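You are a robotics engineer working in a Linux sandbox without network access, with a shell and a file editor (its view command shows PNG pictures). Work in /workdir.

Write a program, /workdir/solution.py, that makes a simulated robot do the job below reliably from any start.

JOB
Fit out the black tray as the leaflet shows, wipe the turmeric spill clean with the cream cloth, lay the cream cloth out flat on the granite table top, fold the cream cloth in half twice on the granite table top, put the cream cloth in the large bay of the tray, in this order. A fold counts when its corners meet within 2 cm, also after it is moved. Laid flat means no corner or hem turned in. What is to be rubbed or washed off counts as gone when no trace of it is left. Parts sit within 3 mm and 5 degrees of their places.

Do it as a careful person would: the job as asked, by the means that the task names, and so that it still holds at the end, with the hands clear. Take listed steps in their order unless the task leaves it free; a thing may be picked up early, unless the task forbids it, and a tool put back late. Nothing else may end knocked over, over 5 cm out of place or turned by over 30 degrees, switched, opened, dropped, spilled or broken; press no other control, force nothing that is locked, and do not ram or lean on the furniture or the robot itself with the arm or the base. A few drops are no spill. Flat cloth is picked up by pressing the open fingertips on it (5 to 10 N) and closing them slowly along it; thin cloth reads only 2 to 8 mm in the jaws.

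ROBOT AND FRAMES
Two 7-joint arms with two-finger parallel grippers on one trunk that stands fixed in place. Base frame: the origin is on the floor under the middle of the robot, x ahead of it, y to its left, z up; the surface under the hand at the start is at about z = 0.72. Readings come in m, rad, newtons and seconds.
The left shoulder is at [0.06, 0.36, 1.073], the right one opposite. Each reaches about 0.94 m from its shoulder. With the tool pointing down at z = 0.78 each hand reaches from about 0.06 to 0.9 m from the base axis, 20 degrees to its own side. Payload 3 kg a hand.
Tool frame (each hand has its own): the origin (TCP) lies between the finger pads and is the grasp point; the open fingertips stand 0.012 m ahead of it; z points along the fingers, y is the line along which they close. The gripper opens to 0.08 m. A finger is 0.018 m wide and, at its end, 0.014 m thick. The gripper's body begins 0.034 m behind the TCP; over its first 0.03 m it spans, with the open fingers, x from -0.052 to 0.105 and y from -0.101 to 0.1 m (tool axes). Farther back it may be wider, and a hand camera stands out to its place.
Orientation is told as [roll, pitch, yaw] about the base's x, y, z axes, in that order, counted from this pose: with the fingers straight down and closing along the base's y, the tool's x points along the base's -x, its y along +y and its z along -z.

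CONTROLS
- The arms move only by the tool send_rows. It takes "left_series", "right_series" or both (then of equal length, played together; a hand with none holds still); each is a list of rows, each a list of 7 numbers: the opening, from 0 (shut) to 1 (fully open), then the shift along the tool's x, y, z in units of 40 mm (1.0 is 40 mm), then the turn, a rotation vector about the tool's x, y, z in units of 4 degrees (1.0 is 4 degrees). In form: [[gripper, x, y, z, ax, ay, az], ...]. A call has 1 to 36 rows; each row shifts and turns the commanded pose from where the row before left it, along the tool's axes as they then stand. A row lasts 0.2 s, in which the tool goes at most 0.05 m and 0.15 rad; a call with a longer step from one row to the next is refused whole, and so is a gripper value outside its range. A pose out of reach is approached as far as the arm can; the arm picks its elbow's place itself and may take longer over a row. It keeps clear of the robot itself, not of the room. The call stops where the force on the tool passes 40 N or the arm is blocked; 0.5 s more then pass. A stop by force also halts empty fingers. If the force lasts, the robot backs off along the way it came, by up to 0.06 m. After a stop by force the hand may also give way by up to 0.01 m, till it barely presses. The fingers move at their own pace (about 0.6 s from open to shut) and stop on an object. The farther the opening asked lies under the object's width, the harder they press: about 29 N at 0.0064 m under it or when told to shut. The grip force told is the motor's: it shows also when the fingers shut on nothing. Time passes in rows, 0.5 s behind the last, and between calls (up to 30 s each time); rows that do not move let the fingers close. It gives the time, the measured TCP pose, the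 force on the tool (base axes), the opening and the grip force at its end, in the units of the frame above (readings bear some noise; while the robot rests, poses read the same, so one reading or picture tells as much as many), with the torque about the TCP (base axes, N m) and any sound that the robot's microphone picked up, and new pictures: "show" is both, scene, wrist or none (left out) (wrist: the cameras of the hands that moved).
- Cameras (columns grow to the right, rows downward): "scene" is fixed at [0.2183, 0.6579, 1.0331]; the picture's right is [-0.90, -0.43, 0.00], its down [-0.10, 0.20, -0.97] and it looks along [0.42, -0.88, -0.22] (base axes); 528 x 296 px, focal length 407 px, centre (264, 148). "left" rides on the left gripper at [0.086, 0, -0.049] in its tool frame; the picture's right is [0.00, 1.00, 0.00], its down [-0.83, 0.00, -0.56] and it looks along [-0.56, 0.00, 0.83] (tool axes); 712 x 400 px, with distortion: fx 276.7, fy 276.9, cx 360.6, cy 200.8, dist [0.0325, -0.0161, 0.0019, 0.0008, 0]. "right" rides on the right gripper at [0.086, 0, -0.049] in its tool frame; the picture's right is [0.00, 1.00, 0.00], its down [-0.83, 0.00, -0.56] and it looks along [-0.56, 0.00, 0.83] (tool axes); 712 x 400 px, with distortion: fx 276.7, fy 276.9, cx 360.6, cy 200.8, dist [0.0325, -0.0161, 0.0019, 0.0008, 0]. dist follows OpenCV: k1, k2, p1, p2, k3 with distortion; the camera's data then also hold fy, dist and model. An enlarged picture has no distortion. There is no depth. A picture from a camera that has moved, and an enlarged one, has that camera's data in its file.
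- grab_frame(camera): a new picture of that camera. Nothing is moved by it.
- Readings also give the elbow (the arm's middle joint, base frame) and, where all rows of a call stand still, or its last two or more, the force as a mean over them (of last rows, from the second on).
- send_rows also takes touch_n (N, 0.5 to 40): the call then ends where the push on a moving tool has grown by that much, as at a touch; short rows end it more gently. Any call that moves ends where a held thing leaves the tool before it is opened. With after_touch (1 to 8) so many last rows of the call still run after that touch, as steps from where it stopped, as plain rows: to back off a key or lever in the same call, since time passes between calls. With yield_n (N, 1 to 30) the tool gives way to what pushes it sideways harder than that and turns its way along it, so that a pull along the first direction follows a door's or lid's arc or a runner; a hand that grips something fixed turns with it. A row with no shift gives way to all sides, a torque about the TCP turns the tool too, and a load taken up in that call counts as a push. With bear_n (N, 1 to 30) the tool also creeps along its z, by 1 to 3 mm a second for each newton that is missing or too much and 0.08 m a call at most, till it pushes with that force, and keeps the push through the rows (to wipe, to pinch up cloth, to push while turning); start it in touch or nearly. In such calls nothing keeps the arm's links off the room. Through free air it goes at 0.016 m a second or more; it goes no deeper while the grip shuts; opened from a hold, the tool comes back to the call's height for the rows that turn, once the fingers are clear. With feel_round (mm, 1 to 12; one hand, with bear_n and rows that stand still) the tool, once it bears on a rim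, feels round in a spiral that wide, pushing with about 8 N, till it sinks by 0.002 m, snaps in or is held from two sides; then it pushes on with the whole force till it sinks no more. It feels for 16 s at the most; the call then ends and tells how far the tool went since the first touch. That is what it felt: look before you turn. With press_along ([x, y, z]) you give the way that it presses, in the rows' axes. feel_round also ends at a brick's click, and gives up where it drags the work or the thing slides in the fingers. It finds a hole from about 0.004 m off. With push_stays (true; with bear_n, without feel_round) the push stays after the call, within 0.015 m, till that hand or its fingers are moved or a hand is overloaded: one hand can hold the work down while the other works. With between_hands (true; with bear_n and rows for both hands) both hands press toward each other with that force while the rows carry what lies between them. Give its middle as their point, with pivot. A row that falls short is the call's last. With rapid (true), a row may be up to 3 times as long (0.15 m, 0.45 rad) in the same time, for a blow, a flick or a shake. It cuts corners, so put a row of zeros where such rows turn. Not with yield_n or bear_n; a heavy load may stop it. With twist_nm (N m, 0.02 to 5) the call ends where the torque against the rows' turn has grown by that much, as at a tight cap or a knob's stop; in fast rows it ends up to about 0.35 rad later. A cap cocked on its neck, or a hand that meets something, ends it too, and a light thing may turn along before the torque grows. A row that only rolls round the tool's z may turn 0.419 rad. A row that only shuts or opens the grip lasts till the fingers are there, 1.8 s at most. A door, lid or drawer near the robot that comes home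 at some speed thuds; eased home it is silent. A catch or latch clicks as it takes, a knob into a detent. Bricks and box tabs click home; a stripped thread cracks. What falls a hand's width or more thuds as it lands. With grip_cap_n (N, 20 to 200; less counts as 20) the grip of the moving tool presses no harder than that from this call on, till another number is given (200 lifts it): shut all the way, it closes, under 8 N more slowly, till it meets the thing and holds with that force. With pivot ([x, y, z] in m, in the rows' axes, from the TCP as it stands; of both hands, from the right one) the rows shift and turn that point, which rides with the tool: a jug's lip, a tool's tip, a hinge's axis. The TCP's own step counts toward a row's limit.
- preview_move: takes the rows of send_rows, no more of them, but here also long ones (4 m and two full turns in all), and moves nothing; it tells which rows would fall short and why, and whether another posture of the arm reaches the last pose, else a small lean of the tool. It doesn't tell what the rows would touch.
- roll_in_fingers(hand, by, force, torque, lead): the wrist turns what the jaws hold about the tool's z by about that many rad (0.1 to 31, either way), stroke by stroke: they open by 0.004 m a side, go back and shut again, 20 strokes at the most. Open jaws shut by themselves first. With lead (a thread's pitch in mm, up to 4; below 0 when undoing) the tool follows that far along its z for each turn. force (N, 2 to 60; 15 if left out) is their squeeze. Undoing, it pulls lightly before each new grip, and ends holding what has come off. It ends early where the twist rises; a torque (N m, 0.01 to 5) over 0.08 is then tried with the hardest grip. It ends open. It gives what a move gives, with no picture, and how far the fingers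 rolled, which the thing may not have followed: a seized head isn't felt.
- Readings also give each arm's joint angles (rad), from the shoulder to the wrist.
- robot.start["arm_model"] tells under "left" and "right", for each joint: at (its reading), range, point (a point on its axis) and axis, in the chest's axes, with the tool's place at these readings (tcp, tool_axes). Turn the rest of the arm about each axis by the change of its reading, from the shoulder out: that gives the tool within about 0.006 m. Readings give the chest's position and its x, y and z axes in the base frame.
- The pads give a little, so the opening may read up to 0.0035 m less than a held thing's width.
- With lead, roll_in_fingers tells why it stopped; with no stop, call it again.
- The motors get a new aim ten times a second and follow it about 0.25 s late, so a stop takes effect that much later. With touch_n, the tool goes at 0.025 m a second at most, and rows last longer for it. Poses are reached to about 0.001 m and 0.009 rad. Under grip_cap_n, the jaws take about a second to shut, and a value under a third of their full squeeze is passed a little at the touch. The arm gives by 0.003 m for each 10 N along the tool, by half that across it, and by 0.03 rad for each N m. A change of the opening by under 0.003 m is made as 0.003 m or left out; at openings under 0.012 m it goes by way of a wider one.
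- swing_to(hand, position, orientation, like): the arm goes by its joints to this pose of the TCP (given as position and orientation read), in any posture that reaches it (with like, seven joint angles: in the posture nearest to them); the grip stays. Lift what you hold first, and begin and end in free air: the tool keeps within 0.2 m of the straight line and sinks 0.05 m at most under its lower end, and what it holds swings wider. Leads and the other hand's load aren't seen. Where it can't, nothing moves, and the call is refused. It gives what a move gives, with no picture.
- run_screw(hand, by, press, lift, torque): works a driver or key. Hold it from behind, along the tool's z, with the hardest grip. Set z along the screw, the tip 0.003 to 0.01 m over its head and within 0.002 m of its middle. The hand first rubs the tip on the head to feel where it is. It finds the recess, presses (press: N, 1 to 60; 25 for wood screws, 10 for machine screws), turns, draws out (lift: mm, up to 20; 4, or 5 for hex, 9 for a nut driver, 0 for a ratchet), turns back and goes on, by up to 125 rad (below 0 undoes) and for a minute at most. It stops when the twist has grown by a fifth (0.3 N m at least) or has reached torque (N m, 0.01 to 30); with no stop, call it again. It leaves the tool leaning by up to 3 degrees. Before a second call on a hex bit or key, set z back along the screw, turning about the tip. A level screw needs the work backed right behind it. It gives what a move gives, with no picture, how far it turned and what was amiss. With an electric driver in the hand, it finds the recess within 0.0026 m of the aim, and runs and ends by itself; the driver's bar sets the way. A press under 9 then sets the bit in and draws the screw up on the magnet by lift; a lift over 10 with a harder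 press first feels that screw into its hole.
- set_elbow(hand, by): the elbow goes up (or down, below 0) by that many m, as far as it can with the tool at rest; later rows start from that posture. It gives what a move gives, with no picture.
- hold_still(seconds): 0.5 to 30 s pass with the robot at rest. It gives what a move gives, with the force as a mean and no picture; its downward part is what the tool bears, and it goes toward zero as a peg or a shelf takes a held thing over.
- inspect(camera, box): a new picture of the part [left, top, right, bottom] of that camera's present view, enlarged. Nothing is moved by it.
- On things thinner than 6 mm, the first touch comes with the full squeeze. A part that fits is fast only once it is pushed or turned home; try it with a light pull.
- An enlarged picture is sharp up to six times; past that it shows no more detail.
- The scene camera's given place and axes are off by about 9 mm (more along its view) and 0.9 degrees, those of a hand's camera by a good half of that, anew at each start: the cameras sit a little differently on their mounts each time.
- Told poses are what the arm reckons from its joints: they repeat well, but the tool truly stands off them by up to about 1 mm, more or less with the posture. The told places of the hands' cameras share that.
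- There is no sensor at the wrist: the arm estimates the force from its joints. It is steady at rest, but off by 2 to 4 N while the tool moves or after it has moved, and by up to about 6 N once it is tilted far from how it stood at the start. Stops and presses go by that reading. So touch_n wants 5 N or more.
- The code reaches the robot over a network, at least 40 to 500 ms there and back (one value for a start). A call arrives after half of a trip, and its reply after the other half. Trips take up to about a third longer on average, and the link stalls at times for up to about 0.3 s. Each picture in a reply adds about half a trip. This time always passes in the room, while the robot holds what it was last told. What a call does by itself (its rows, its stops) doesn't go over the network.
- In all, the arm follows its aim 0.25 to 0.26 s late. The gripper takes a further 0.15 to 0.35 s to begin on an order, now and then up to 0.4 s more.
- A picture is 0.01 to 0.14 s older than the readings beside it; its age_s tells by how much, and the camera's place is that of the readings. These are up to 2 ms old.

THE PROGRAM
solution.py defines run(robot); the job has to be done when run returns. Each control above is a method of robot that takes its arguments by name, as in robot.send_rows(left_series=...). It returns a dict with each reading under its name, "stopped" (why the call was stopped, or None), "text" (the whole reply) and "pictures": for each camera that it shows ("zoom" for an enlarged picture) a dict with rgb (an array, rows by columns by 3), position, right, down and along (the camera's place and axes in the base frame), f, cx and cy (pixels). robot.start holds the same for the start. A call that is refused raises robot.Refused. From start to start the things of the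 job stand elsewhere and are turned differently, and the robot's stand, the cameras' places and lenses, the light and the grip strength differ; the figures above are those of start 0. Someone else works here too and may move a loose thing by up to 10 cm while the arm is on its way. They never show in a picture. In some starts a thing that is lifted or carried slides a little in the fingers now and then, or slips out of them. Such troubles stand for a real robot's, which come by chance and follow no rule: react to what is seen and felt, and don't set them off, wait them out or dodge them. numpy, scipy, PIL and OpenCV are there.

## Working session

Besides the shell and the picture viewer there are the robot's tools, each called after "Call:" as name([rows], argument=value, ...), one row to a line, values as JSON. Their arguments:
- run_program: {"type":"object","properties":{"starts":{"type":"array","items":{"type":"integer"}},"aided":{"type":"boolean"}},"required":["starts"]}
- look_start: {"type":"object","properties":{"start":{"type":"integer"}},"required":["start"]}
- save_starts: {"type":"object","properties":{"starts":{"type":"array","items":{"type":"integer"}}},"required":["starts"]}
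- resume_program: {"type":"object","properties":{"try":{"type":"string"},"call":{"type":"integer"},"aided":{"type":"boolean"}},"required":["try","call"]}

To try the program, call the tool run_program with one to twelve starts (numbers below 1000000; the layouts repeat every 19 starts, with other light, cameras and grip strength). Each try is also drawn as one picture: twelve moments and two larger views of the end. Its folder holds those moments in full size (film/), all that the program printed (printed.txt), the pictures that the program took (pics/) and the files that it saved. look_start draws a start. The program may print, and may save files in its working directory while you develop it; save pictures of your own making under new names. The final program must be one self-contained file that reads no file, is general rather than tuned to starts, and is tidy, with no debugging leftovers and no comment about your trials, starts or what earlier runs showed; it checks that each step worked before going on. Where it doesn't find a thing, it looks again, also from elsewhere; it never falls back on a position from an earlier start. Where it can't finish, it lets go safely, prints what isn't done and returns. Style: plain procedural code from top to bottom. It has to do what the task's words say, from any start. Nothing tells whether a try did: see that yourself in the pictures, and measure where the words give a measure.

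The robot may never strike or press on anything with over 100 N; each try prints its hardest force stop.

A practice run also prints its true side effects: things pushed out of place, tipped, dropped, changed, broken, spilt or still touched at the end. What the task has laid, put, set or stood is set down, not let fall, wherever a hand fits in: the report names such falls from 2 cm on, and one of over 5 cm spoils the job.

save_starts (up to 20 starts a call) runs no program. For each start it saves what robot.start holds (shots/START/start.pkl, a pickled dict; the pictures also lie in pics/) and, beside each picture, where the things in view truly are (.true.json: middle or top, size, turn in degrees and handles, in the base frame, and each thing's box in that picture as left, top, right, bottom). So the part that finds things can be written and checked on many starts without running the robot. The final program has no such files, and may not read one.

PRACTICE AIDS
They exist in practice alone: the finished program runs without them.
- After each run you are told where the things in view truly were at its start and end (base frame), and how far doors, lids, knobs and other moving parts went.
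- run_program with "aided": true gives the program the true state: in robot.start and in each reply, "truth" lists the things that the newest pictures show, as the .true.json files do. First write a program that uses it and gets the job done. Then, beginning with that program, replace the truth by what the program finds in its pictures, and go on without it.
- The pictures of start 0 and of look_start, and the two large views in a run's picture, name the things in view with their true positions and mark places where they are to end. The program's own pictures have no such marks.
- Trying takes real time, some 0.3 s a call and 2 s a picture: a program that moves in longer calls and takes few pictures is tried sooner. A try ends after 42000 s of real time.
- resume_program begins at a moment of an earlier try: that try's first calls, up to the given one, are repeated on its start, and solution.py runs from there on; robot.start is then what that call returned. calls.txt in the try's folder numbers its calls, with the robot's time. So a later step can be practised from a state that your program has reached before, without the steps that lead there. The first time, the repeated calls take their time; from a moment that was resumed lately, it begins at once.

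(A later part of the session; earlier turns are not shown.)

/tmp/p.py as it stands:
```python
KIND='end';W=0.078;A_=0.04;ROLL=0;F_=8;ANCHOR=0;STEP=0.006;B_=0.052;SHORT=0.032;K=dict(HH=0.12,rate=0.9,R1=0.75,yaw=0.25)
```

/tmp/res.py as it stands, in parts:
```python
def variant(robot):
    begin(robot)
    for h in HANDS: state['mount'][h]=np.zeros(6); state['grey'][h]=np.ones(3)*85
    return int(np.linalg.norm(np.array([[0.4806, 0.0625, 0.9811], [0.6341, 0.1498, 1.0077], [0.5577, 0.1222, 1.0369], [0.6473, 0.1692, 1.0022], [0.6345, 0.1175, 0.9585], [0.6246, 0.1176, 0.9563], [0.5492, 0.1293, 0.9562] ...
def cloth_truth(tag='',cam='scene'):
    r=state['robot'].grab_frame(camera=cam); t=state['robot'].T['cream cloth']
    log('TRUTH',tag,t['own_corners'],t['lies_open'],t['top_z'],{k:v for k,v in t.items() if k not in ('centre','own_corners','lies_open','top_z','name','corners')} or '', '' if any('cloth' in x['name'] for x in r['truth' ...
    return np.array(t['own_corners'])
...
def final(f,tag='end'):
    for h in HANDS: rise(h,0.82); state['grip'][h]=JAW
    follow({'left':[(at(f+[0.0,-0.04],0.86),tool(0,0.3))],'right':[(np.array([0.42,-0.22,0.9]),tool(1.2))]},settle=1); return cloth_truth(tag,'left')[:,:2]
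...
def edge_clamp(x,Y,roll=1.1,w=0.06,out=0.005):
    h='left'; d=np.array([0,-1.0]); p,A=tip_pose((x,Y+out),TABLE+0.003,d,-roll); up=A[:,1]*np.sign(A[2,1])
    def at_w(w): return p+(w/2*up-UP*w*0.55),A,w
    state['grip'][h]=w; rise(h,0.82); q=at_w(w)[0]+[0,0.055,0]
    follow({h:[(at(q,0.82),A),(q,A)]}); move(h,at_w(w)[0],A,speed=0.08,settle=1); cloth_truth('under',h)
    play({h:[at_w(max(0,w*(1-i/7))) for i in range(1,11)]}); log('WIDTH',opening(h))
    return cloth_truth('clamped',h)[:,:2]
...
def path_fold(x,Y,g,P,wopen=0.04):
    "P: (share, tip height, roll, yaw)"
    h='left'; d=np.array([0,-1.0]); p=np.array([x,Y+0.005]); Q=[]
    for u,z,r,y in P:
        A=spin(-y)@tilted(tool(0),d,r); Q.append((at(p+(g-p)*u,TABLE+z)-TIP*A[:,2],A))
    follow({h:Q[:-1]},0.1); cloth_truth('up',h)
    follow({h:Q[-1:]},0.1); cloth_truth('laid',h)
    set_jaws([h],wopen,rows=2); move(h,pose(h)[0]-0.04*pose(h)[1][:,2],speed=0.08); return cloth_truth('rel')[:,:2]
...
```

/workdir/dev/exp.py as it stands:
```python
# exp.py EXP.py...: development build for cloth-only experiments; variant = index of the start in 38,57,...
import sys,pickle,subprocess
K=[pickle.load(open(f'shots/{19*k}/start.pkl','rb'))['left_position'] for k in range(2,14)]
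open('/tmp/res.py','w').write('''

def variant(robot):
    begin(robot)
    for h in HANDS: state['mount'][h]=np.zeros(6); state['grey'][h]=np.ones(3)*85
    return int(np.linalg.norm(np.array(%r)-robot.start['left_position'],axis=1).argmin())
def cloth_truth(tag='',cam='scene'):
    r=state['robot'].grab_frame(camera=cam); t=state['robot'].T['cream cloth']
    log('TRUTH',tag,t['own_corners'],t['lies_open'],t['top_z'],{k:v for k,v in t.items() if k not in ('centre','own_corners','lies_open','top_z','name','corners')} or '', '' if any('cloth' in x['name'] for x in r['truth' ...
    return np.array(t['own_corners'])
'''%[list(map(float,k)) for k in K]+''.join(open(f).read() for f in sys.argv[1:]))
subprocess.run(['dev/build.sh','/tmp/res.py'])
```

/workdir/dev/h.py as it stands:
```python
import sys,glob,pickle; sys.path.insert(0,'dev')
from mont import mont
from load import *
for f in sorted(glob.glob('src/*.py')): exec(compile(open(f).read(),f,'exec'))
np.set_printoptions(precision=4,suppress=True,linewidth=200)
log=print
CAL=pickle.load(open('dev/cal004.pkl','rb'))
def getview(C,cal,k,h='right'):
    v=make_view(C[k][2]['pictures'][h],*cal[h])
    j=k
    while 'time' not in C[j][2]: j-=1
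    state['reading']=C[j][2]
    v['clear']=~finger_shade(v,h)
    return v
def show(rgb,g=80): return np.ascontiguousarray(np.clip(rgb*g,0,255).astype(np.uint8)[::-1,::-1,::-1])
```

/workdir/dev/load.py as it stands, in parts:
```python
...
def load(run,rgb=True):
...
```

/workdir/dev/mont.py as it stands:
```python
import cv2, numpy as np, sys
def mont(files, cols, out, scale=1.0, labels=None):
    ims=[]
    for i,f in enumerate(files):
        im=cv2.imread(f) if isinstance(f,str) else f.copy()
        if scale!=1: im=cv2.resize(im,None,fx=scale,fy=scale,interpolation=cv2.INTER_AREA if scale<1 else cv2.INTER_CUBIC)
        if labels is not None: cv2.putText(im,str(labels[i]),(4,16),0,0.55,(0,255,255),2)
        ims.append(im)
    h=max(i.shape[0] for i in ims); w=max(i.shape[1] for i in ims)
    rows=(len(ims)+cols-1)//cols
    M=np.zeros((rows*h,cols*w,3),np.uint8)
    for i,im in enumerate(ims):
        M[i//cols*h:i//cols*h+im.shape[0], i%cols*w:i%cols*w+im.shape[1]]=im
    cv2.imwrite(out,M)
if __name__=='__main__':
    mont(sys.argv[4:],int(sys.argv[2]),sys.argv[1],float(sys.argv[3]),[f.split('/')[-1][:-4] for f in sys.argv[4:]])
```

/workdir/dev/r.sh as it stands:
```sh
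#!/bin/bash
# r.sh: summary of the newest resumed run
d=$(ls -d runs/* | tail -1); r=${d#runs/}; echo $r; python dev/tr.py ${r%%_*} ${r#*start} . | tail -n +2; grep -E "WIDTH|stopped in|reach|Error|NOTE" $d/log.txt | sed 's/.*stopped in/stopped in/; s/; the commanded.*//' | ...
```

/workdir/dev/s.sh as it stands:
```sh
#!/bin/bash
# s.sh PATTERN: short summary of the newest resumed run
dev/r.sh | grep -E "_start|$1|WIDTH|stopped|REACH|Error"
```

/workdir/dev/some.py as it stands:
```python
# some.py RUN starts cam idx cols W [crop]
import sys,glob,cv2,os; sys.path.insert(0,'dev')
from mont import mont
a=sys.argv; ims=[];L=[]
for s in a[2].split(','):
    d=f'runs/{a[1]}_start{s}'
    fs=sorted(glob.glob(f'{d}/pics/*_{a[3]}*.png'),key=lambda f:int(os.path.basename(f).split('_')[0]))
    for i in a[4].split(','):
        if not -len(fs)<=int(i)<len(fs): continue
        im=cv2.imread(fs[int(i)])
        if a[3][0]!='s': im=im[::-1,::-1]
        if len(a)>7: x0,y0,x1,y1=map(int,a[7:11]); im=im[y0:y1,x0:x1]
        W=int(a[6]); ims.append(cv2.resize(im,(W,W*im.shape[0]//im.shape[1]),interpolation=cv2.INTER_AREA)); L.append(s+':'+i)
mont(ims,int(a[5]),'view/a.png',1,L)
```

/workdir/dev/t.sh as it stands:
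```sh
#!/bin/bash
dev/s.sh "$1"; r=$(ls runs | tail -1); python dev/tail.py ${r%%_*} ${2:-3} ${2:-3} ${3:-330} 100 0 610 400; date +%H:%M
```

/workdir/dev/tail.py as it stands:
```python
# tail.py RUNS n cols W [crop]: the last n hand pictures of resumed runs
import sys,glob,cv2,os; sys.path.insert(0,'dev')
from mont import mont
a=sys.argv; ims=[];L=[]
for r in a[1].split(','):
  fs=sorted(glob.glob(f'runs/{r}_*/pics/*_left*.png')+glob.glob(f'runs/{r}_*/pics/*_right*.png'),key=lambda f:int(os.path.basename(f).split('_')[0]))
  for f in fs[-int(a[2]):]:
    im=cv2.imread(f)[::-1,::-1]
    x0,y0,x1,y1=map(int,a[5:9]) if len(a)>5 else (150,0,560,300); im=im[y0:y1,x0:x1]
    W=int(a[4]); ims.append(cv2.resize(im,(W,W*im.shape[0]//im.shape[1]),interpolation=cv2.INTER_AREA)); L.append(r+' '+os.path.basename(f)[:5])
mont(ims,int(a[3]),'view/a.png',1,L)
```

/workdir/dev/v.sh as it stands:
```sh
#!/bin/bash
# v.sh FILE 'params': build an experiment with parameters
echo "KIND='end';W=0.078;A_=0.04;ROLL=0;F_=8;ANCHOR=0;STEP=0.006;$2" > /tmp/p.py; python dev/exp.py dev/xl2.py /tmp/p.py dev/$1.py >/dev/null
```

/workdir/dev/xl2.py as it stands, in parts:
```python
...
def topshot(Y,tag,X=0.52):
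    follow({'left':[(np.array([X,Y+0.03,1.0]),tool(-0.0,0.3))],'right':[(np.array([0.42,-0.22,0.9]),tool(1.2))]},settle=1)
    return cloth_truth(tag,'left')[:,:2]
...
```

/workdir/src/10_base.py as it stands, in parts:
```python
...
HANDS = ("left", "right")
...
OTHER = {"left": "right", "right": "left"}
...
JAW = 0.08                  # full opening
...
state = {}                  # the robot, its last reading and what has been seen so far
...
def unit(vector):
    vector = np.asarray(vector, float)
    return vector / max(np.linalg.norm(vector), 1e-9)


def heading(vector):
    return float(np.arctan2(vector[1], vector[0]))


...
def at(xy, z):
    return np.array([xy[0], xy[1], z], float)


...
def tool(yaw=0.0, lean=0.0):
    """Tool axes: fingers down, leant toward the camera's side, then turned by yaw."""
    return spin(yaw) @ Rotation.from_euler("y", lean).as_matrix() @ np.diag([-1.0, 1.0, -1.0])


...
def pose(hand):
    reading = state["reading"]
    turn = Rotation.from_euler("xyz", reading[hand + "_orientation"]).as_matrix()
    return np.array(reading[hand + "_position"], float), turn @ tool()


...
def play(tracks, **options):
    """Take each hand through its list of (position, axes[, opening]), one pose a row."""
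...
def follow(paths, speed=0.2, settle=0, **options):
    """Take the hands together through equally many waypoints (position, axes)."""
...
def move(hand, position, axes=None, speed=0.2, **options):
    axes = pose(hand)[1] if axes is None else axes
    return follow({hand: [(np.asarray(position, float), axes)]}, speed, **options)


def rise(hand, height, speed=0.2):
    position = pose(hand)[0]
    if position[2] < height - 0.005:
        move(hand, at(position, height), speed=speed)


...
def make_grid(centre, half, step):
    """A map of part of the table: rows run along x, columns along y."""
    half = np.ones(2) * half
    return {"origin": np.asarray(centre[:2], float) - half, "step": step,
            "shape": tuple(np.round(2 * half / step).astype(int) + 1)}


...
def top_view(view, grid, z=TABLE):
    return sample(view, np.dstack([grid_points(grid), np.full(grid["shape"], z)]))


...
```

View /workdir/view/a.png

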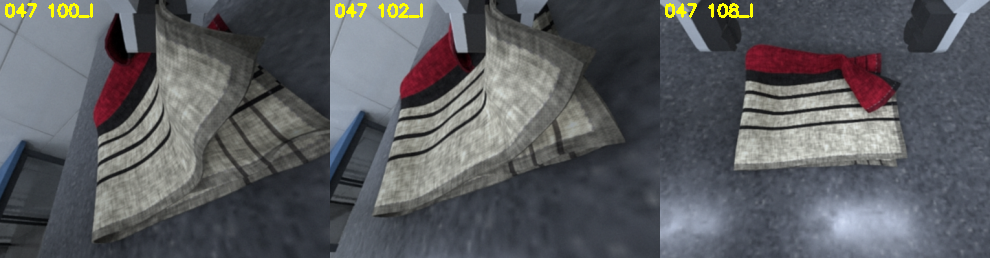

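```bash
cd /workdir && cat > dev/y14.py <<'E'
def run(robot):
    variant(robot); h='left'; Y=0.53
    c=cloth_truth('put')[:,:2]; x=c[2,0]+B_; c=edge_clamp(x,Y); f=(c[0]+c[1])/2
    c=path_fold(x,Y,f+[B_,SHORT],P_,0.025); final(c[0]+[0.05,0.12])
E
dev/v.sh y14 'B_=0.052;SHORT=0.034;P_=[(0.01,0.022,-0.9,0),(0.06,0.045,-0.5,0),(0.16,0.062,0,0),(0.32,0.07,0.45,0),(0.55,0.07,0.7,0),(0.85,0.055,0.7,0),(1,0.031,0.6,0)]'
```

```text
(no output)
```

Call:
resume_program(try="045_start209", call=67, aided=true)

```text
start 209: the program ran to its end; ended at 136 s after 17 calls; force stops 0; side effects: none; picture: runs/048_start209/film.png
truly, at the start (base frame, m): yellow rack middle [0.742, -0.272, 0.734], turned -100.0 degrees; white soap tub middle [0.706, -0.069, 0.742], turned -57.0 degrees; green scourer middle [0.601, -0.287, 0.73], turned 88.0 degrees; cream cloth middle [0.582, 0.195, 0.725], its own corners [[0.594, 0.227, 0.725], [0.382, 0.143, 0.724], [0.515, 0.233, 0.722], [0.785, 0.244, 0.721]], 57% lying open; turmeric spill middle [0.59, -0.15, 0.72], turned -90.0 degrees; granite table top top [0.65, -0.15, 0.72], turned -90.0 degrees; large bay of the tray top [0.603, -0.485, 0.724], turned -90.0 degrees; black tray middle [0.645, -0.485, 0.733], turned -90.0 degrees
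truly, at the end (base frame, m): yellow rack middle [0.742, -0.272, 0.734], turned -100.0 degrees; white soap tub middle [0.706, -0.069, 0.742], turned -57.0 degrees; green scourer middle [0.601, -0.287, 0.73], turned 88.0 degrees; cream cloth middle [0.535, 0.29, 0.726], its own corners [[0.467, 0.204, 0.723], [0.472, 0.205, 0.721], [0.472, 0.205, 0.727], [0.468, 0.209, 0.725]], 27% lying open; turmeric spill middle [0.59, -0.15, 0.72], turned -90.0 degrees; granite table top top [0.65, -0.15, 0.72], turned -90.0 degrees; large bay of the tray top [0.603, -0.485, 0.724], turned -90.0 degrees; black tray middle [0.645, -0.485, 0.733], turned -90.0 degrees
```

```bash
cd /workdir && dev/t.sh 'clamped|up|laid|end'
```

```text
048_start209
clamped 468,205,13 472,205,1 479,564,8 475,557,19 0.52 19
up 469,206,14 472,205,1 478,274,81 490,250,48 0.28 81
laid 470,205,15 472,205,1 478,232,61 478,214,36 0.26 61
end 467,204,3 472,205,1 472,205,7 468,209,5 0.27 33
WIDTH 0.0028
16:13
```

View /workdir/view/a.png

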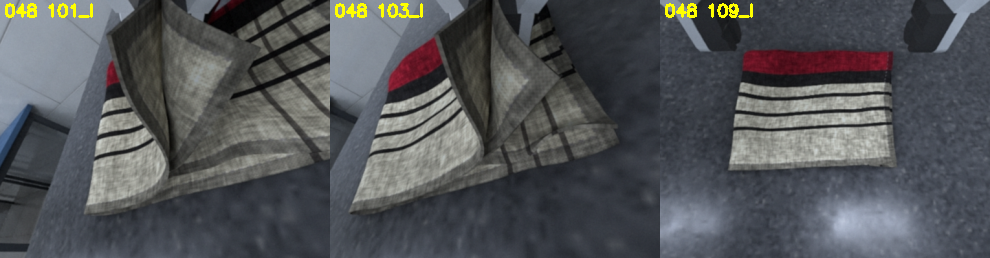

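```bash
cd /workdir && echo 'LOW=[(0.01,0.022,-0.9,0),(0.06,0.045,-0.5,0),(0.16,0.062,0,0),(0.32,0.07,0.45,0),(0.55,0.07,0.7,0),(0.85,0.055,0.7,0),(1,0.031,0.6,0)]' >> dev/xl2.py; dev/v.sh y14 'B_=0.042;SHORT=0.032;P_=LOW'
```

```text
(no output)
```

Call:
resume_program(try="045_start209", call=67, aided=true)

```text
start 209: the program ran to its end; ended at 136 s after 17 calls; force stops 0; side effects: none; picture: runs/049_start209/film.png
truly, at the start (base frame, m): yellow rack middle [0.742, -0.272, 0.734], turned -100.0 degrees; white soap tub middle [0.706, -0.069, 0.742], turned -57.0 degrees; green scourer middle [0.601, -0.287, 0.73], turned 88.0 degrees; cream cloth middle [0.582, 0.195, 0.725], its own corners [[0.594, 0.227, 0.725], [0.382, 0.143, 0.724], [0.515, 0.233, 0.722], [0.785, 0.244, 0.721]], 57% lying open; turmeric spill middle [0.59, -0.15, 0.72], turned -90.0 degrees; granite table top top [0.65, -0.15, 0.72], turned -90.0 degrees; large bay of the tray top [0.603, -0.485, 0.724], turned -90.0 degrees; black tray middle [0.645, -0.485, 0.733], turned -90.0 degrees
truly, at the end (base frame, m): yellow rack middle [0.742, -0.272, 0.734], turned -100.0 degrees; white soap tub middle [0.706, -0.069, 0.742], turned -57.0 degrees; green scourer middle [0.601, -0.287, 0.73], turned 88.0 degrees; cream cloth middle [0.53, 0.288, 0.726], its own corners [[0.467, 0.197, 0.724], [0.472, 0.198, 0.721], [0.475, 0.198, 0.729], [0.476, 0.201, 0.725]], 27% lying open; turmeric spill middle [0.59, -0.15, 0.72], turned -90.0 degrees; granite table top top [0.65, -0.15, 0.72], turned -90.0 degrees; large bay of the tray top [0.603, -0.485, 0.724], turned -90.0 degrees; black tray middle [0.645, -0.485, 0.733], turned -90.0 degrees
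```

```bash
cd /workdir && dev/s.sh 'laid|end'; dev/v.sh y14 'B_=0.061;SHORT=0.032;P_=LOW'
```

```text
049_start209
laid 471,198,15 472,198,1 473,219,54 480,210,37 0.26 59
end 467,197,4 472,198,1 475,198,9 476,201,5 0.27 34
WIDTH 0.0028
```

Call:
resume_program(try="045_start209", call=67, aided=true)

```text
start 209: the program ran to its end; ended at 136 s after 17 calls; force stops 0; side effects: none; picture: runs/050_start209/film.png
truly, at the start (base frame, m): yellow rack middle [0.742, -0.272, 0.734], turned -100.0 degrees; white soap tub middle [0.706, -0.069, 0.742], turned -57.0 degrees; green scourer middle [0.601, -0.287, 0.73], turned 88.0 degrees; cream cloth middle [0.582, 0.195, 0.725], its own corners [[0.594, 0.227, 0.725], [0.382, 0.143, 0.724], [0.515, 0.233, 0.722], [0.785, 0.244, 0.721]], 57% lying open; turmeric spill middle [0.59, -0.15, 0.72], turned -90.0 degrees; granite table top top [0.65, -0.15, 0.72], turned -90.0 degrees; large bay of the tray top [0.603, -0.485, 0.724], turned -90.0 degrees; black tray middle [0.645, -0.485, 0.733], turned -90.0 degrees
truly, at the end (base frame, m): yellow rack middle [0.742, -0.272, 0.734], turned -100.0 degrees; white soap tub middle [0.706, -0.069, 0.742], turned -57.0 degrees; green scourer middle [0.601, -0.287, 0.73], turned 88.0 degrees; cream cloth middle [0.536, 0.283, 0.725], its own corners [[0.468, 0.195, 0.723], [0.473, 0.197, 0.721], [0.472, 0.197, 0.728], [0.474, 0.2, 0.724]], 27% lying open; turmeric spill middle [0.59, -0.15, 0.72], turned -90.0 degrees; granite table top top [0.65, -0.15, 0.72], turned -90.0 degrees; large bay of the tray top [0.603, -0.485, 0.724], turned -90.0 degrees; black tray middle [0.645, -0.485, 0.733], turned -90.0 degrees
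```

```bash
cd /workdir && dev/s.sh 'laid|end'; python dev/tail.py 048,049,050 1 3 440 180 30 520 300
```

```text
050_start209
laid 471,196,14 473,197,1 472,215,47 491,204,16 0.26 54
end 468,195,3 473,197,1 472,197,8 474,200,4 0.27 28
WIDTH 0.0028
```

View /workdir/view/a.png

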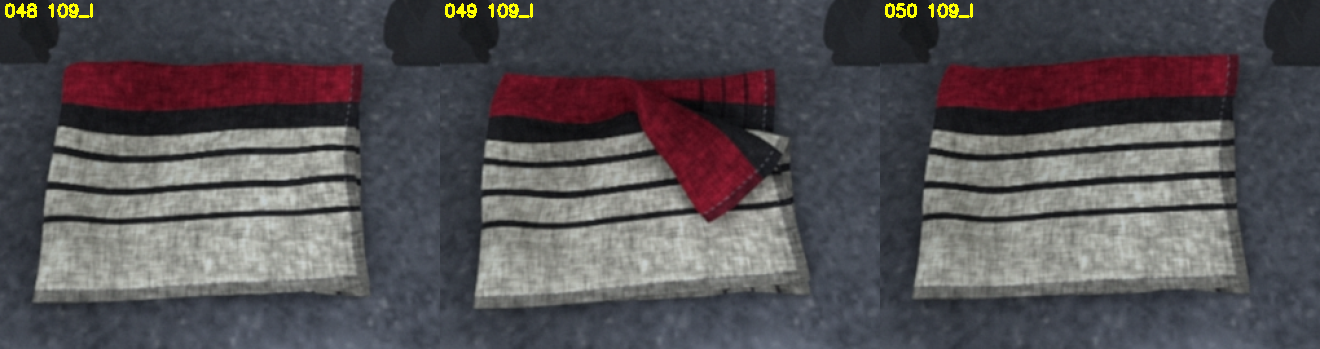

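```bash
cd /workdir && dev/v.sh y14 'B_=0.070;SHORT=0.032;P_=LOW'
```

```text
(no output)
```

Call:
resume_program(try="045_start209", call=67, aided=true)

```text
start 209: the program ran to its end; ended at 136 s after 17 calls; force stops 0; side effects: none; picture: runs/051_start209/film.png
truly, at the start (base frame, m): yellow rack middle [0.742, -0.272, 0.734], turned -100.0 degrees; white soap tub middle [0.706, -0.069, 0.742], turned -57.0 degrees; green scourer middle [0.601, -0.287, 0.73], turned 88.0 degrees; cream cloth middle [0.582, 0.195, 0.725], its own corners [[0.594, 0.227, 0.725], [0.382, 0.143, 0.724], [0.515, 0.233, 0.722], [0.785, 0.244, 0.721]], 57% lying open; turmeric spill middle [0.59, -0.15, 0.72], turned -90.0 degrees; granite table top top [0.65, -0.15, 0.72], turned -90.0 degrees; large bay of the tray top [0.603, -0.485, 0.724], turned -90.0 degrees; black tray middle [0.645, -0.485, 0.733], turned -90.0 degrees
truly, at the end (base frame, m): yellow rack middle [0.742, -0.272, 0.734], turned -100.0 degrees; white soap tub middle [0.706, -0.069, 0.742], turned -57.0 degrees; green scourer middle [0.601, -0.287, 0.73], turned 88.0 degrees; cream cloth middle [0.537, 0.29, 0.725], its own corners [[0.466, 0.203, 0.724], [0.471, 0.204, 0.721], [0.478, 0.204, 0.728], [0.475, 0.208, 0.725]], 27% lying open; turmeric spill middle [0.59, -0.15, 0.72], turned -90.0 degrees; granite table top top [0.65, -0.15, 0.72], turned -90.0 degrees; large bay of the tray top [0.603, -0.485, 0.724], turned -90.0 degrees; black tray middle [0.645, -0.485, 0.733], turned -90.0 degrees
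```

```bash
cd /workdir && dev/s.sh 'laid|end'; cat dev/load.py; ls runs | sed 's/_.*//' | uniq -c | awk '{printf "%s:%s ",$2,$1}'; echo; ls runs/005_start0/pics | head -14 | tr '\n' ' '; cat > /tmp/a.py <<'E'
exec(open('dev/h.py').read())
print(type(CAL), list(CAL)[:20])
E
python /tmp/a.py
```

```text
051_start209
laid 471,204,16 472,204,1 480,219,55 493,210,15 0.27 55
end 466,203,4 471,204,1 478,204,8 475,208,5 0.27 28
WIDTH 0.0028
import pickle,glob,cv2,os,re,numpy as np
def load(run,rgb=True):
    d=run if os.path.isdir(run) else 'runs/'+run
    C=[]
    with open(d+'/calls.pkl','rb') as f:
        while True:
            try: C.append(pickle.load(f))
            except EOFError: break
    for cam in ('left','right','scene','zoom'):
        fs=sorted(glob.glob(f'{d}/pics/*_{cam}.png'),key=lambda f:int(os.path.basename(f).split('_')[0]))
        ps=[c[2]['pictures'][cam] for c in C if cam in c[2]['pictures']]
        if len(fs)!=len(ps): fs=fs[len(fs)-len(ps):] if len(fs)>len(ps) else [None]*(len(ps)-len(fs))+fs
        for f,p in zip(fs,ps):
            p['file']=f
            if rgb and f: p['rgb']=cv2.imread(f)[...,::-1].copy()
    return C
def truths(C):
    T={}
    for c in C:
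        for x in c[2].get('truth') or []: T[x['name']]=x
    return T
002:1 003:4 004:8 005:4 006:1 007:1 008:1 009:1 011:12 012:12 013:12 014:12 015:9 016:8 017:12 018:1 019:12 020:1 021:1 022:1 023:1 024:1 025:1 026:1 027:1 028:1 029:1 030:1 031:1 032:1 033:1 034:1 035:1 036:1 037:1 038:1 039:1 040:1 041:1 042:1 043:1 044:1 045:1 046:1 047:1 048:1 049:1 050:1 051:1 
000_left.json 000_left.png 000_right.json 000_right.png 000_scene.json 000_scene.png 001_left.json 001_left.png 001_right.json 001_right.png 002_left.json 002_left.png 002_right.json 002_right.png <class 'dict'> ['runs/004_start19', 'runs/004_start21', 'runs/004_start25', 'runs/004_start28', 'runs/004_start29', 'runs/004_start32', 'runs/004_start34', 'runs/004_start37']
```

```bash
cd /workdir && cat > /tmp/a.py <<'E'
exec(open('dev/h.py').read())
ims=[];L=[]
for r in list(CAL)[:8]:
    C=load(r); 
    k=[i for i,c in enumerate(C) if 'left' in c[2]['pictures']][5]
    g=make_grid((0.58,0.3),(0.36,0.48),0.0015)
    v=getview(C,CAL[r],k,'left'); rgb,seen=top_view(v,g); ims.append(show(rgb*seen[...,None],70)); L.append(r[-7:])
mont([ims[i] for i in (0,1,3,5)],2,'view/a.png',1,L)
E
python /tmp/a.py; python dev/tail.py 051 1 1 440 180 30 520 300; cp view/a.png view/b.png; python /tmp/a.py
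```

```text
Traceback (most recent call last):
  File "/tmp/a.py", line 5, in <module>
    k=[i for i,c in enumerate(C) if 'left' in c[2]['pictures']][5]
      ~~~~~~~~~~~~~~~~~~~~~~~~~~~~~~~~~~~~~~~~~~~~~~~~~~~~~~~~~^^^
IndexError: list index out of range
Traceback (most recent call last):
  File "/tmp/a.py", line 5, in <module>
    k=[i for i,c in enumerate(C) if 'left' in c[2]['pictures']][5]
      ~~~~~~~~~~~~~~~~~~~~~~~~~~~~~~~~~~~~~~~~~~~~~~~~~~~~~~~~~^^^
IndexError: list index out of range
```

View /workdir/view/a.png

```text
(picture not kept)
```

View /workdir/view/b.png

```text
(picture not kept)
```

```bash
cd /workdir && cat > /tmp/a.py <<'E'
exec(open('dev/h.py').read())
ims=[];L=[]
for r in sorted(glob.glob('runs/005_*')):
    C=load(r); st=glob.glob(r+'/state_*.pkl')
    print(r,st,[i for i,c in enumerate(C) if 'left' in c[2]['pictures']])
    if not st: continue
    S=pickle.load(open(st[0],'rb')); cal={h:(S['mount'][h],S['grey'][h]) for h in HANDS}
    k=[i for i,c in enumerate(C) if 'left' in c[2]['pictures']][5]
    g=make_grid((0.58,0.3),(0.36,0.48),0.0015)
    v=getview(C,cal,k,'left'); rgb,seen=top_view(v,g); ims.append(show(rgb*seen[...,None],70)); L.append(r[-7:])
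mont(ims,2,'view/a.png',1,L)
E
python /tmp/a.py
```

```text
runs/005_start0 ['runs/005_start0/state_77.pkl'] [0, 1, 2, 3, 4, 5]
runs/005_start13 [] [0, 1, 2, 3, 4, 5]
runs/005_start15 [] [0, 1, 2, 3, 4, 5]
runs/005_start5 ['runs/005_start5/state_96.pkl'] [0, 1, 2, 3, 4, 5, 63]
```

View /workdir/view/a.png

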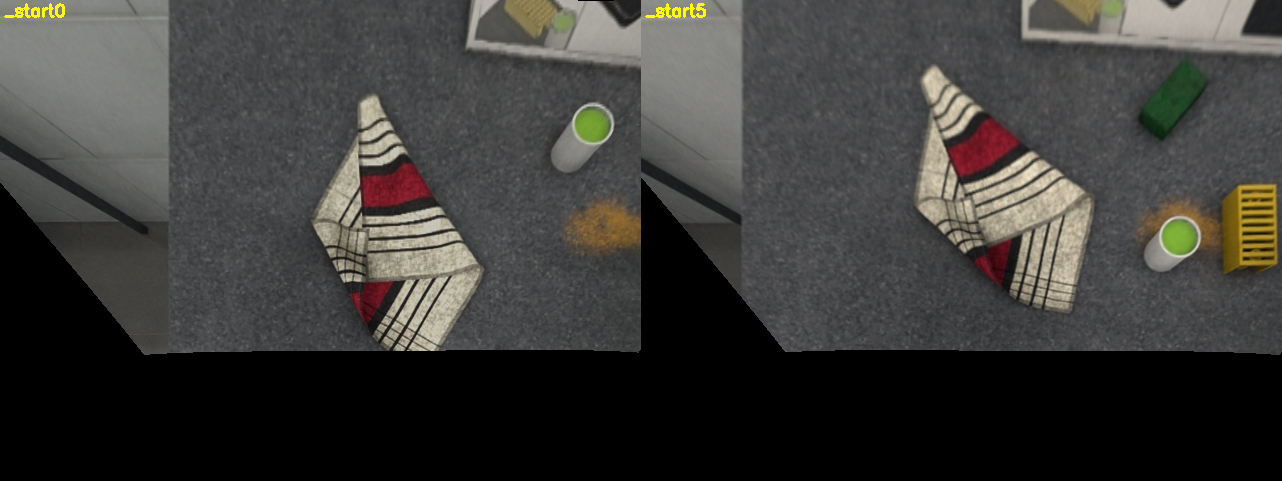

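```bash
cd /workdir && ls -tr dev/*.py | tr '\n' ' '; echo; grep -n "sweep(" dev/x*.py | cut -c1-200 | head -30; cat dev/x4.py 2>/dev/null | head -40
```

```text
dev/mont.py dev/tab.py dev/e1.py dev/lib0.py dev/e2.py dev/cal.py dev/e3.py dev/load.py dev/geo.py dev/h.py dev/t.py dev/t2.py dev/ed.py dev/wrap.py dev/resume.py dev/x1.py dev/pics.py dev/x2.py dev/x3.py dev/exp.py dev/x4.py dev/last.py dev/x5.py dev/x6.py dev/x7.py dev/x8.py dev/xl.py dev/x9.py dev/x10.py dev/gaps.py dev/x11.py dev/x12.py dev/some.py dev/tr.py dev/y1.py dev/all.py dev/y2.py dev/y3.py dev/y4.py dev/y5.py dev/y6.py dev/y7.py dev/y8.py dev/y9.py dev/y10.py dev/y11.py dev/tail.py dev/y12.py dev/y13.py dev/y14.py dev/xl2.py 
dev/x10.py:5:    sweep(h,np.array([0.525,0.19]),d,0.16)
dev/x12.py:5:    sweep(h,np.array([0.525,0.19]),d,0.16)
dev/x7.py:5:    sweep(h,np.array([0.525,0.19]),d,0.16)
dev/x7.py:8:        sweep(h,np.array(p),direction(a),0.22); topshot(0.15,'swept'); return
dev/x8.py:5:    sweep(h,np.array([0.525,0.19]),d,0.16)
dev/x9.py:5:    sweep(h,np.array([0.525,0.19]),d,0.16)
dev/xl.py:34:def sweep(h,p,d,L,z=0.737):
dev/xl2.py:27:def sweep(h,p,d,L,z=0.737):
def pinch(G,w=0.05,rows=10,F=8,**kw):
    for h in G: state['grip'][h]=w; rise(h,0.79)
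    follow({h:[(at(p,0.79),A)] for h,(p,A) in G.items()})
    follow({h:[(at(p,0.738),A)] for h,(p,A) in G.items()},speed=0.08)
    play({h:[pose(h)]*6 for h in G},bear_n=F)
    set_jaws(list(G),0.0,rows=rows,bear_n=F,**kw)
def run(robot):
    v=variant(robot); h='left'
    c=cloth_truth()[:,:2]
    d=unit(c[3]-c[1]); d=direction(heading(d)-0.25)
    dist,across,w,rows,roll,F=[(0.055,0,0.05,10,0,8),(0.055,0,0.05,1,0,8),(0.045,0,0.035,1,0,8),(0.045,0,0.035,6,0,8),
        (0.06,1,0.05,1,0,8),(0.04,0,0.024,1,0,8),(0.02,0,0.06,1,0.0,8),(0.02,0,0.06,1,0.025,8),
        (0.065,0,0.07,1,0,8),(0.055,0,0.05,1,0,5),(0.055,0,0.05,1,0,14),(0.03,0,0.08,10,0.015,8)][v]
    log('VARIANT',v,dist,across,w,rows,roll,F)
    p=c[1]+dist*d
    yaw=heading(d)-(0 if across else np.pi/2)
    A=Rotation.from_rotvec(-roll*at(left_of(d),0)).as_matrix()@tool(yaw)
    pinch({h:(p,A)},w,rows,F); look(h)
    move(h,at(p+0.03*d,0.82),speed=0.12); c=cloth_truth('lift')
    if c[1][2]<0.75: return
    follow({h:[(np.array([0.6,0.33,1.1]),A),(np.array([0.72,0.36,1.17]),A)]},settle=3); cloth_truth('hang')
    follow({h:[(np.array([0.66,0.36,1.08]),A),(np.array([0.38,0.36,0.79]),A),(np.array([0.33,0.36,0.742]),A)]},speed=0.2); cloth_truth('down')
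    set_jaws([h],0.04,rows=1); rise(h,0.8,0.1); cloth_truth('free')
    look_from('left',(0.5,0.34,1.04),tool(0,0.3))
```

```bash
cd /workdir && sed -n 1,12p dev/x7.py; grep -l swept runs/*/log.txt; grep -h -E "TRUTH (swept|opened)" $(grep -l swept runs/*/log.txt) | cut -c1-140; r=$(grep -l swept runs/*/log.txt | head -1 | cut -c6-8); python dev/some.py $r $(grep -l swept runs/*/log.txt | sed 's/.*start//; s,/.*,,' | paste -sd,) left -1 3 420 100 0 610 400
```

```text
def run(robot):
    v=variant(robot); h='left'
    c=cloth_truth()[:,:2]
    m=(c[1]+c[3])/2; n=left_of(c[3]-m); d=unit(m+n-c[0])
    sweep(h,np.array([0.525,0.19]),d,0.16)
    if v<3:
        p,a=[((0.47,0.16),-0.9),((0.46,0.13),-0.5),((0.48,0.18),-1.05)][v]
        sweep(h,np.array(p),direction(a),0.22); topshot(0.15,'swept'); return
    c=cloth_truth('opened')[:,:2]
    if not two(*corners2(c[0],c[1])): return
    c=stretch(0.15,[0,-0.3,-0.3][v%3])
    robot.inspect(camera='left',box=[100,0,612,330])
runs/014_start38/log.txt
runs/014_start57/log.txt
runs/014_start76/log.txt
runs/044_start209/log.txt
TRUTH swept [[0.516, 0.375, 0.721], [0.386, 0.135, 0.724], [0.507, 0.175, 0.722], [0.772, 0.26, 0.721]] 0.71 0.74  
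TRUTH swept [[0.483, 0.299, 0.721], [0.471, 0.026, 0.724], [0.566, 0.11, 0.722], [0.762, 0.308, 0.721]] 0.71 0.74  
TRUTH swept [[0.519, 0.376, 0.721], [0.383, 0.141, 0.724], [0.503, 0.175, 0.722], [0.769, 0.26, 0.721]] 0.71 0.74  
TRUTH swept [[0.459, 0.264, 0.723], [0.488, 0.263, 0.726], [0.461, 0.269, 0.726], [0.46, 0.26, 0.725]] 0.27 0.748  
```

View /workdir/view/a.png

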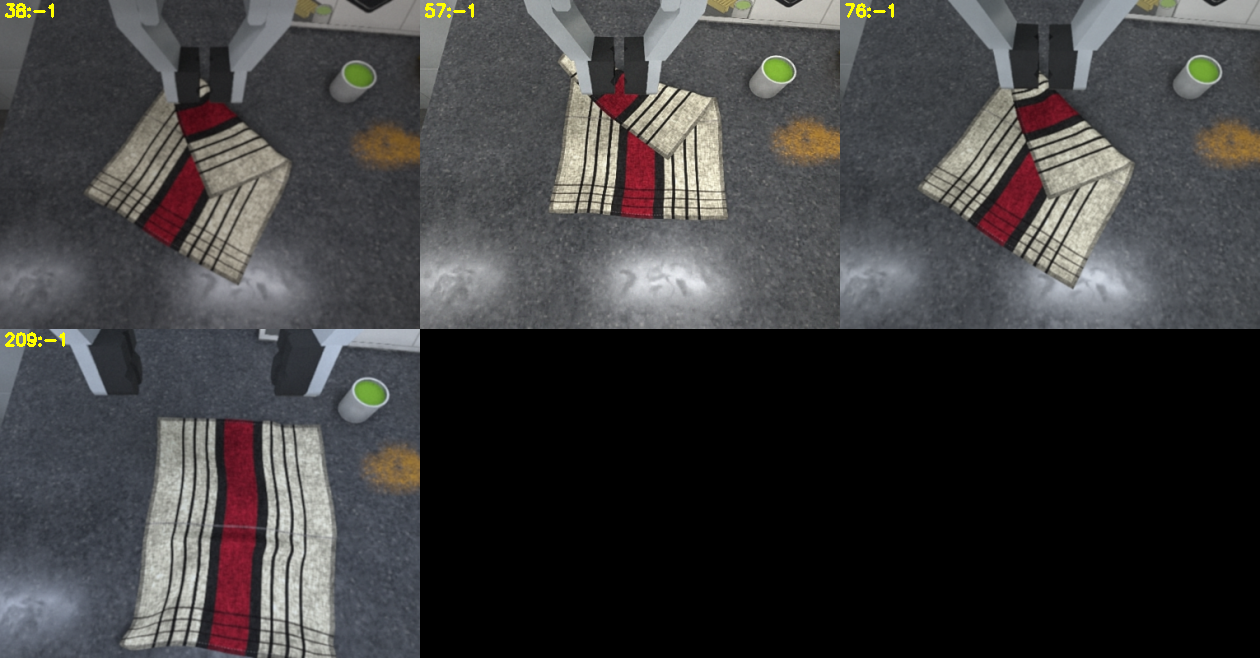

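```bash
cd /workdir && grep -h -E "TRUTH (opened| )" runs/014_start95/log.txt runs/014_start114/log.txt runs/014_start38/log.txt| cut -c1-140; head -12 runs/014_start38/calls.txt; sed -n 1,14p runs/014_start38/log.txt | cut -c1-150
```

```text
TRUTH  [[0.594, 0.227, 0.725], [0.382, 0.143, 0.724], [0.515, 0.233, 0.722], [0.785, 0.244, 0.721]] 0.57 0.749  
TRUTH opened [[0.525, 0.386, 0.721], [0.377, 0.158, 0.724], [0.513, 0.242, 0.722], [0.783, 0.242, 0.721]] 0.67 0.745  
TRUTH  [[0.594, 0.227, 0.725], [0.382, 0.143, 0.724], [0.515, 0.233, 0.722], [0.785, 0.244, 0.721]] 0.57 0.749  
TRUTH opened [[0.524, 0.388, 0.721], [0.376, 0.16, 0.724], [0.512, 0.243, 0.722], [0.782, 0.242, 0.721]] 0.68 0.745  
TRUTH  [[0.594, 0.227, 0.725], [0.382, 0.143, 0.724], [0.515, 0.233, 0.722], [0.785, 0.244, 0.721]] 0.57 0.749  
1 0.2 s grab_frame
2 3.0 s send_rows
3 4.8 s send_rows
4 7.5 s send_rows
5 8.7 s send_rows
6 10.4 s send_rows
7 12.2 s send_rows
8 15.0 s send_rows
9 16.2 s send_rows
10 18.9 s send_rows
11 19.2 s grab_frame
  #1 grab_frame scene
TRUTH  [[0.594, 0.227, 0.725], [0.382, 0.143, 0.724], [0.515, 0.233, 0.722], [0.785, 0.244, 0.721]] 0.57 0.749  
  #2 3.0 send_  L [0.5249, 0.191, 0.7906] [0.002, 0.003, -1.22] F[0.9, -1.2, 1.2] w0.0047 
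  #3 4.8 send_  L [0.5249, 0.1895, 0.7367] [0.002, 0.005, -1.22] F[0.5, 1.1, 0.9] w0.0047 
  #4 7.5 send_  L [0.4707, 0.3401, 0.7364] [-0.002, -0.002, -1.222] F[-1.8, 3.1, 1.8] w0.0043 
  #5 8.7 send_  L [0.4705, 0.3398, 0.7995] [-0.002, -0.002, -1.222] F[-1.3, -0.1, -0.3] w0.0043 
  #6 10.4 send_  L [0.4699, 0.1597, 0.7897] [0.0, 0.009, -0.899] F[-1.1, 2.6, -0.1] w0.0043 
  #7 12.2 send_  L [0.4712, 0.1602, 0.7373] [0.0, 0.005, -0.902] F[1.4, 0.2, 0.0] w0.0043 
  #8 15.0 send_  L [0.6062, -0.0124, 0.7369] [-0.002, 0.009, -0.901] F[-0.1, 1.2, -0.3] w0.0043 
  #9 16.2 send_  L [0.6053, -0.0123, 0.8003] [0.0, 0.002, -0.902] F[0.0, 0.6, -2.8] w0.0043 
  #10 18.9 send_  L [0.5197, 0.1798, 1.0002] [0.0, 0.293, 0.002] F[0.2, 2.3, -1.0] w0.0043 R [0.3999, -0.1996, 0.9004] [-0.002, 0.001, 1.201] F[-1.7, 
  #11 grab_frame left
TRUTH swept [[0.516, 0.375, 0.721], [0.386, 0.135, 0.724], [0.507, 0.175, 0.722], [0.772, 0.26, 0.721]] 0.71 0.74  
wall 52.27652072906494
```

```bash
cd /workdir && cat >> dev/xl2.py <<'E'
def pinned_sweep(p,d,L,z,w,gap=0.115,F=12,pinat=None,tag='',**kw):
    h='left' if d[1]>0 else 'right'; o=OTHER[h]; y=heading(d); q=p-gap*d if pinat is None else pinat
    state['grip'][h]=w; state['grip'][o]=0.04
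    for k in HANDS: rise(k,0.8)
    follow({h:[(at(p,0.8),tool(y+np.pi))],o:[(at(q,0.8),tool(y))]})
    follow({h:[(at(p,0.74),tool(y+np.pi))],o:[(at(q,0.738),tool(y))]},0.08,settle=1)
    play({o:[pose(o)]*5},bear_n=F,push_stays=True)
    move(h,at(p,z),speed=0.04,settle=1)
    move(h,at(p+L/2*d,z),speed=0.1,**kw); cloth_truth('mid'+tag,h)
    move(h,at(p+L*d,z),speed=0.1); follow({k:[(at(pose(k)[0],0.8),pose(k)[1])] for k in HANDS})
E
cat > dev/y15.py <<'E'
def run(robot):
    variant(robot); c=cloth_truth('opened')[:,:2]; d=unit(c[3]+c[1]-c[0]-c[2])
    pinned_sweep(c[2]-0.02*d,d,0.3,Z_,W_,0.11); state['grip']['left']=JAW; topshot(0.15,'swept',0.58)
E
dev/v.sh y15 'Z_=0.735;W_=0.01'
```

```text
(no output)
```

Call:
resume_program(try="014_start38", call=5, aided=true)

```text
start 38: the program ran to its end; ended at 29 s after 11 calls; force stops 0; side effects: none; picture: runs/052_start38/film.png
truly, at the start (base frame, m): yellow rack middle [0.742, -0.272, 0.734], turned -100.0 degrees; white soap tub middle [0.706, -0.069, 0.742], turned -57.0 degrees; green scourer middle [0.601, -0.287, 0.73], turned 88.0 degrees; cream cloth middle [0.582, 0.195, 0.725], its own corners [[0.594, 0.227, 0.725], [0.382, 0.143, 0.724], [0.515, 0.233, 0.722], [0.785, 0.244, 0.721]], 57% lying open; turmeric spill middle [0.59, -0.15, 0.72], turned -90.0 degrees; granite table top top [0.65, -0.15, 0.72], turned -90.0 degrees; large bay of the tray top [0.603, -0.485, 0.724], turned -90.0 degrees; black tray middle [0.645, -0.485, 0.733], turned -90.0 degrees
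truly, at the end (base frame, m): yellow rack middle [0.742, -0.272, 0.734], turned -100.0 degrees; white soap tub middle [0.706, -0.069, 0.742], turned -57.0 degrees; green scourer middle [0.601, -0.287, 0.73], turned 88.0 degrees; cream cloth middle [0.643, 0.076, 0.723], its own corners [[0.523, 0.238, 0.721], [0.465, -0.026, 0.724], [0.629, -0.001, 0.722], [0.769, 0.207, 0.721]], 75% lying open; turmeric spill middle [0.59, -0.15, 0.72], turned -90.0 degrees; granite table top top [0.65, -0.15, 0.72], turned -90.0 degrees; large bay of the tray top [0.603, -0.485, 0.724], turned -90.0 degrees; black tray middle [0.645, -0.485, 0.733], turned -90.0 degrees
```

```bash
cd /workdir && dev/t.sh '.' 2 420; r=$(ls runs | tail -1); grep "#" runs/$r/log.txt | grep -v grab | cut -c1-190 | sed -n 3,7p
```

```text
052_start38
opened 522,385,1 378,156,4 513,241,2 783,242,1 0.67 25
mid 517,321,1 420,69,4 566,129,2 791,244,1 0.7 32
swept 523,238,1 465,-26,4 629,-1,2 769,207,1 0.75 34
16:38
  #4 17.7 send_ {'bear_n': 12, 'push_stays': True} L [0.4504, 0.3545, 0.7322] [0.0, 0.0, -1.065] F[-2.5, 2.2, 10.4] w0.0407 
  #5 18.9 send_  R [0.5029, 0.2587, 0.7348] [0.0, 0.0, 2.075] F[-1.0, -0.5, 2.1] w0.0097 
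  #6 21.2 send_  R [0.5757, 0.1268, 0.7353] [-0.002, -0.002, 2.077] F[-0.8, 0.1, 0.7] w0.0097 
  #8 24.0 send_  R [0.6483, -0.0045, 0.7353] [-0.002, -0.002, 2.077] F[-0.8, 2.1, 1.0] w0.0097 
  #9 25.3 send_  L [0.4498, 0.354, 0.7965] [0.0, 0.0, -1.065] F[-4.0, 0.5, 0.5] w0.0403 R [0.6481, -0.0041, 0.7999] [-0.002, 0.0, 2.075] F[-1.2, -0.2, 1.6] w0.0097 
```

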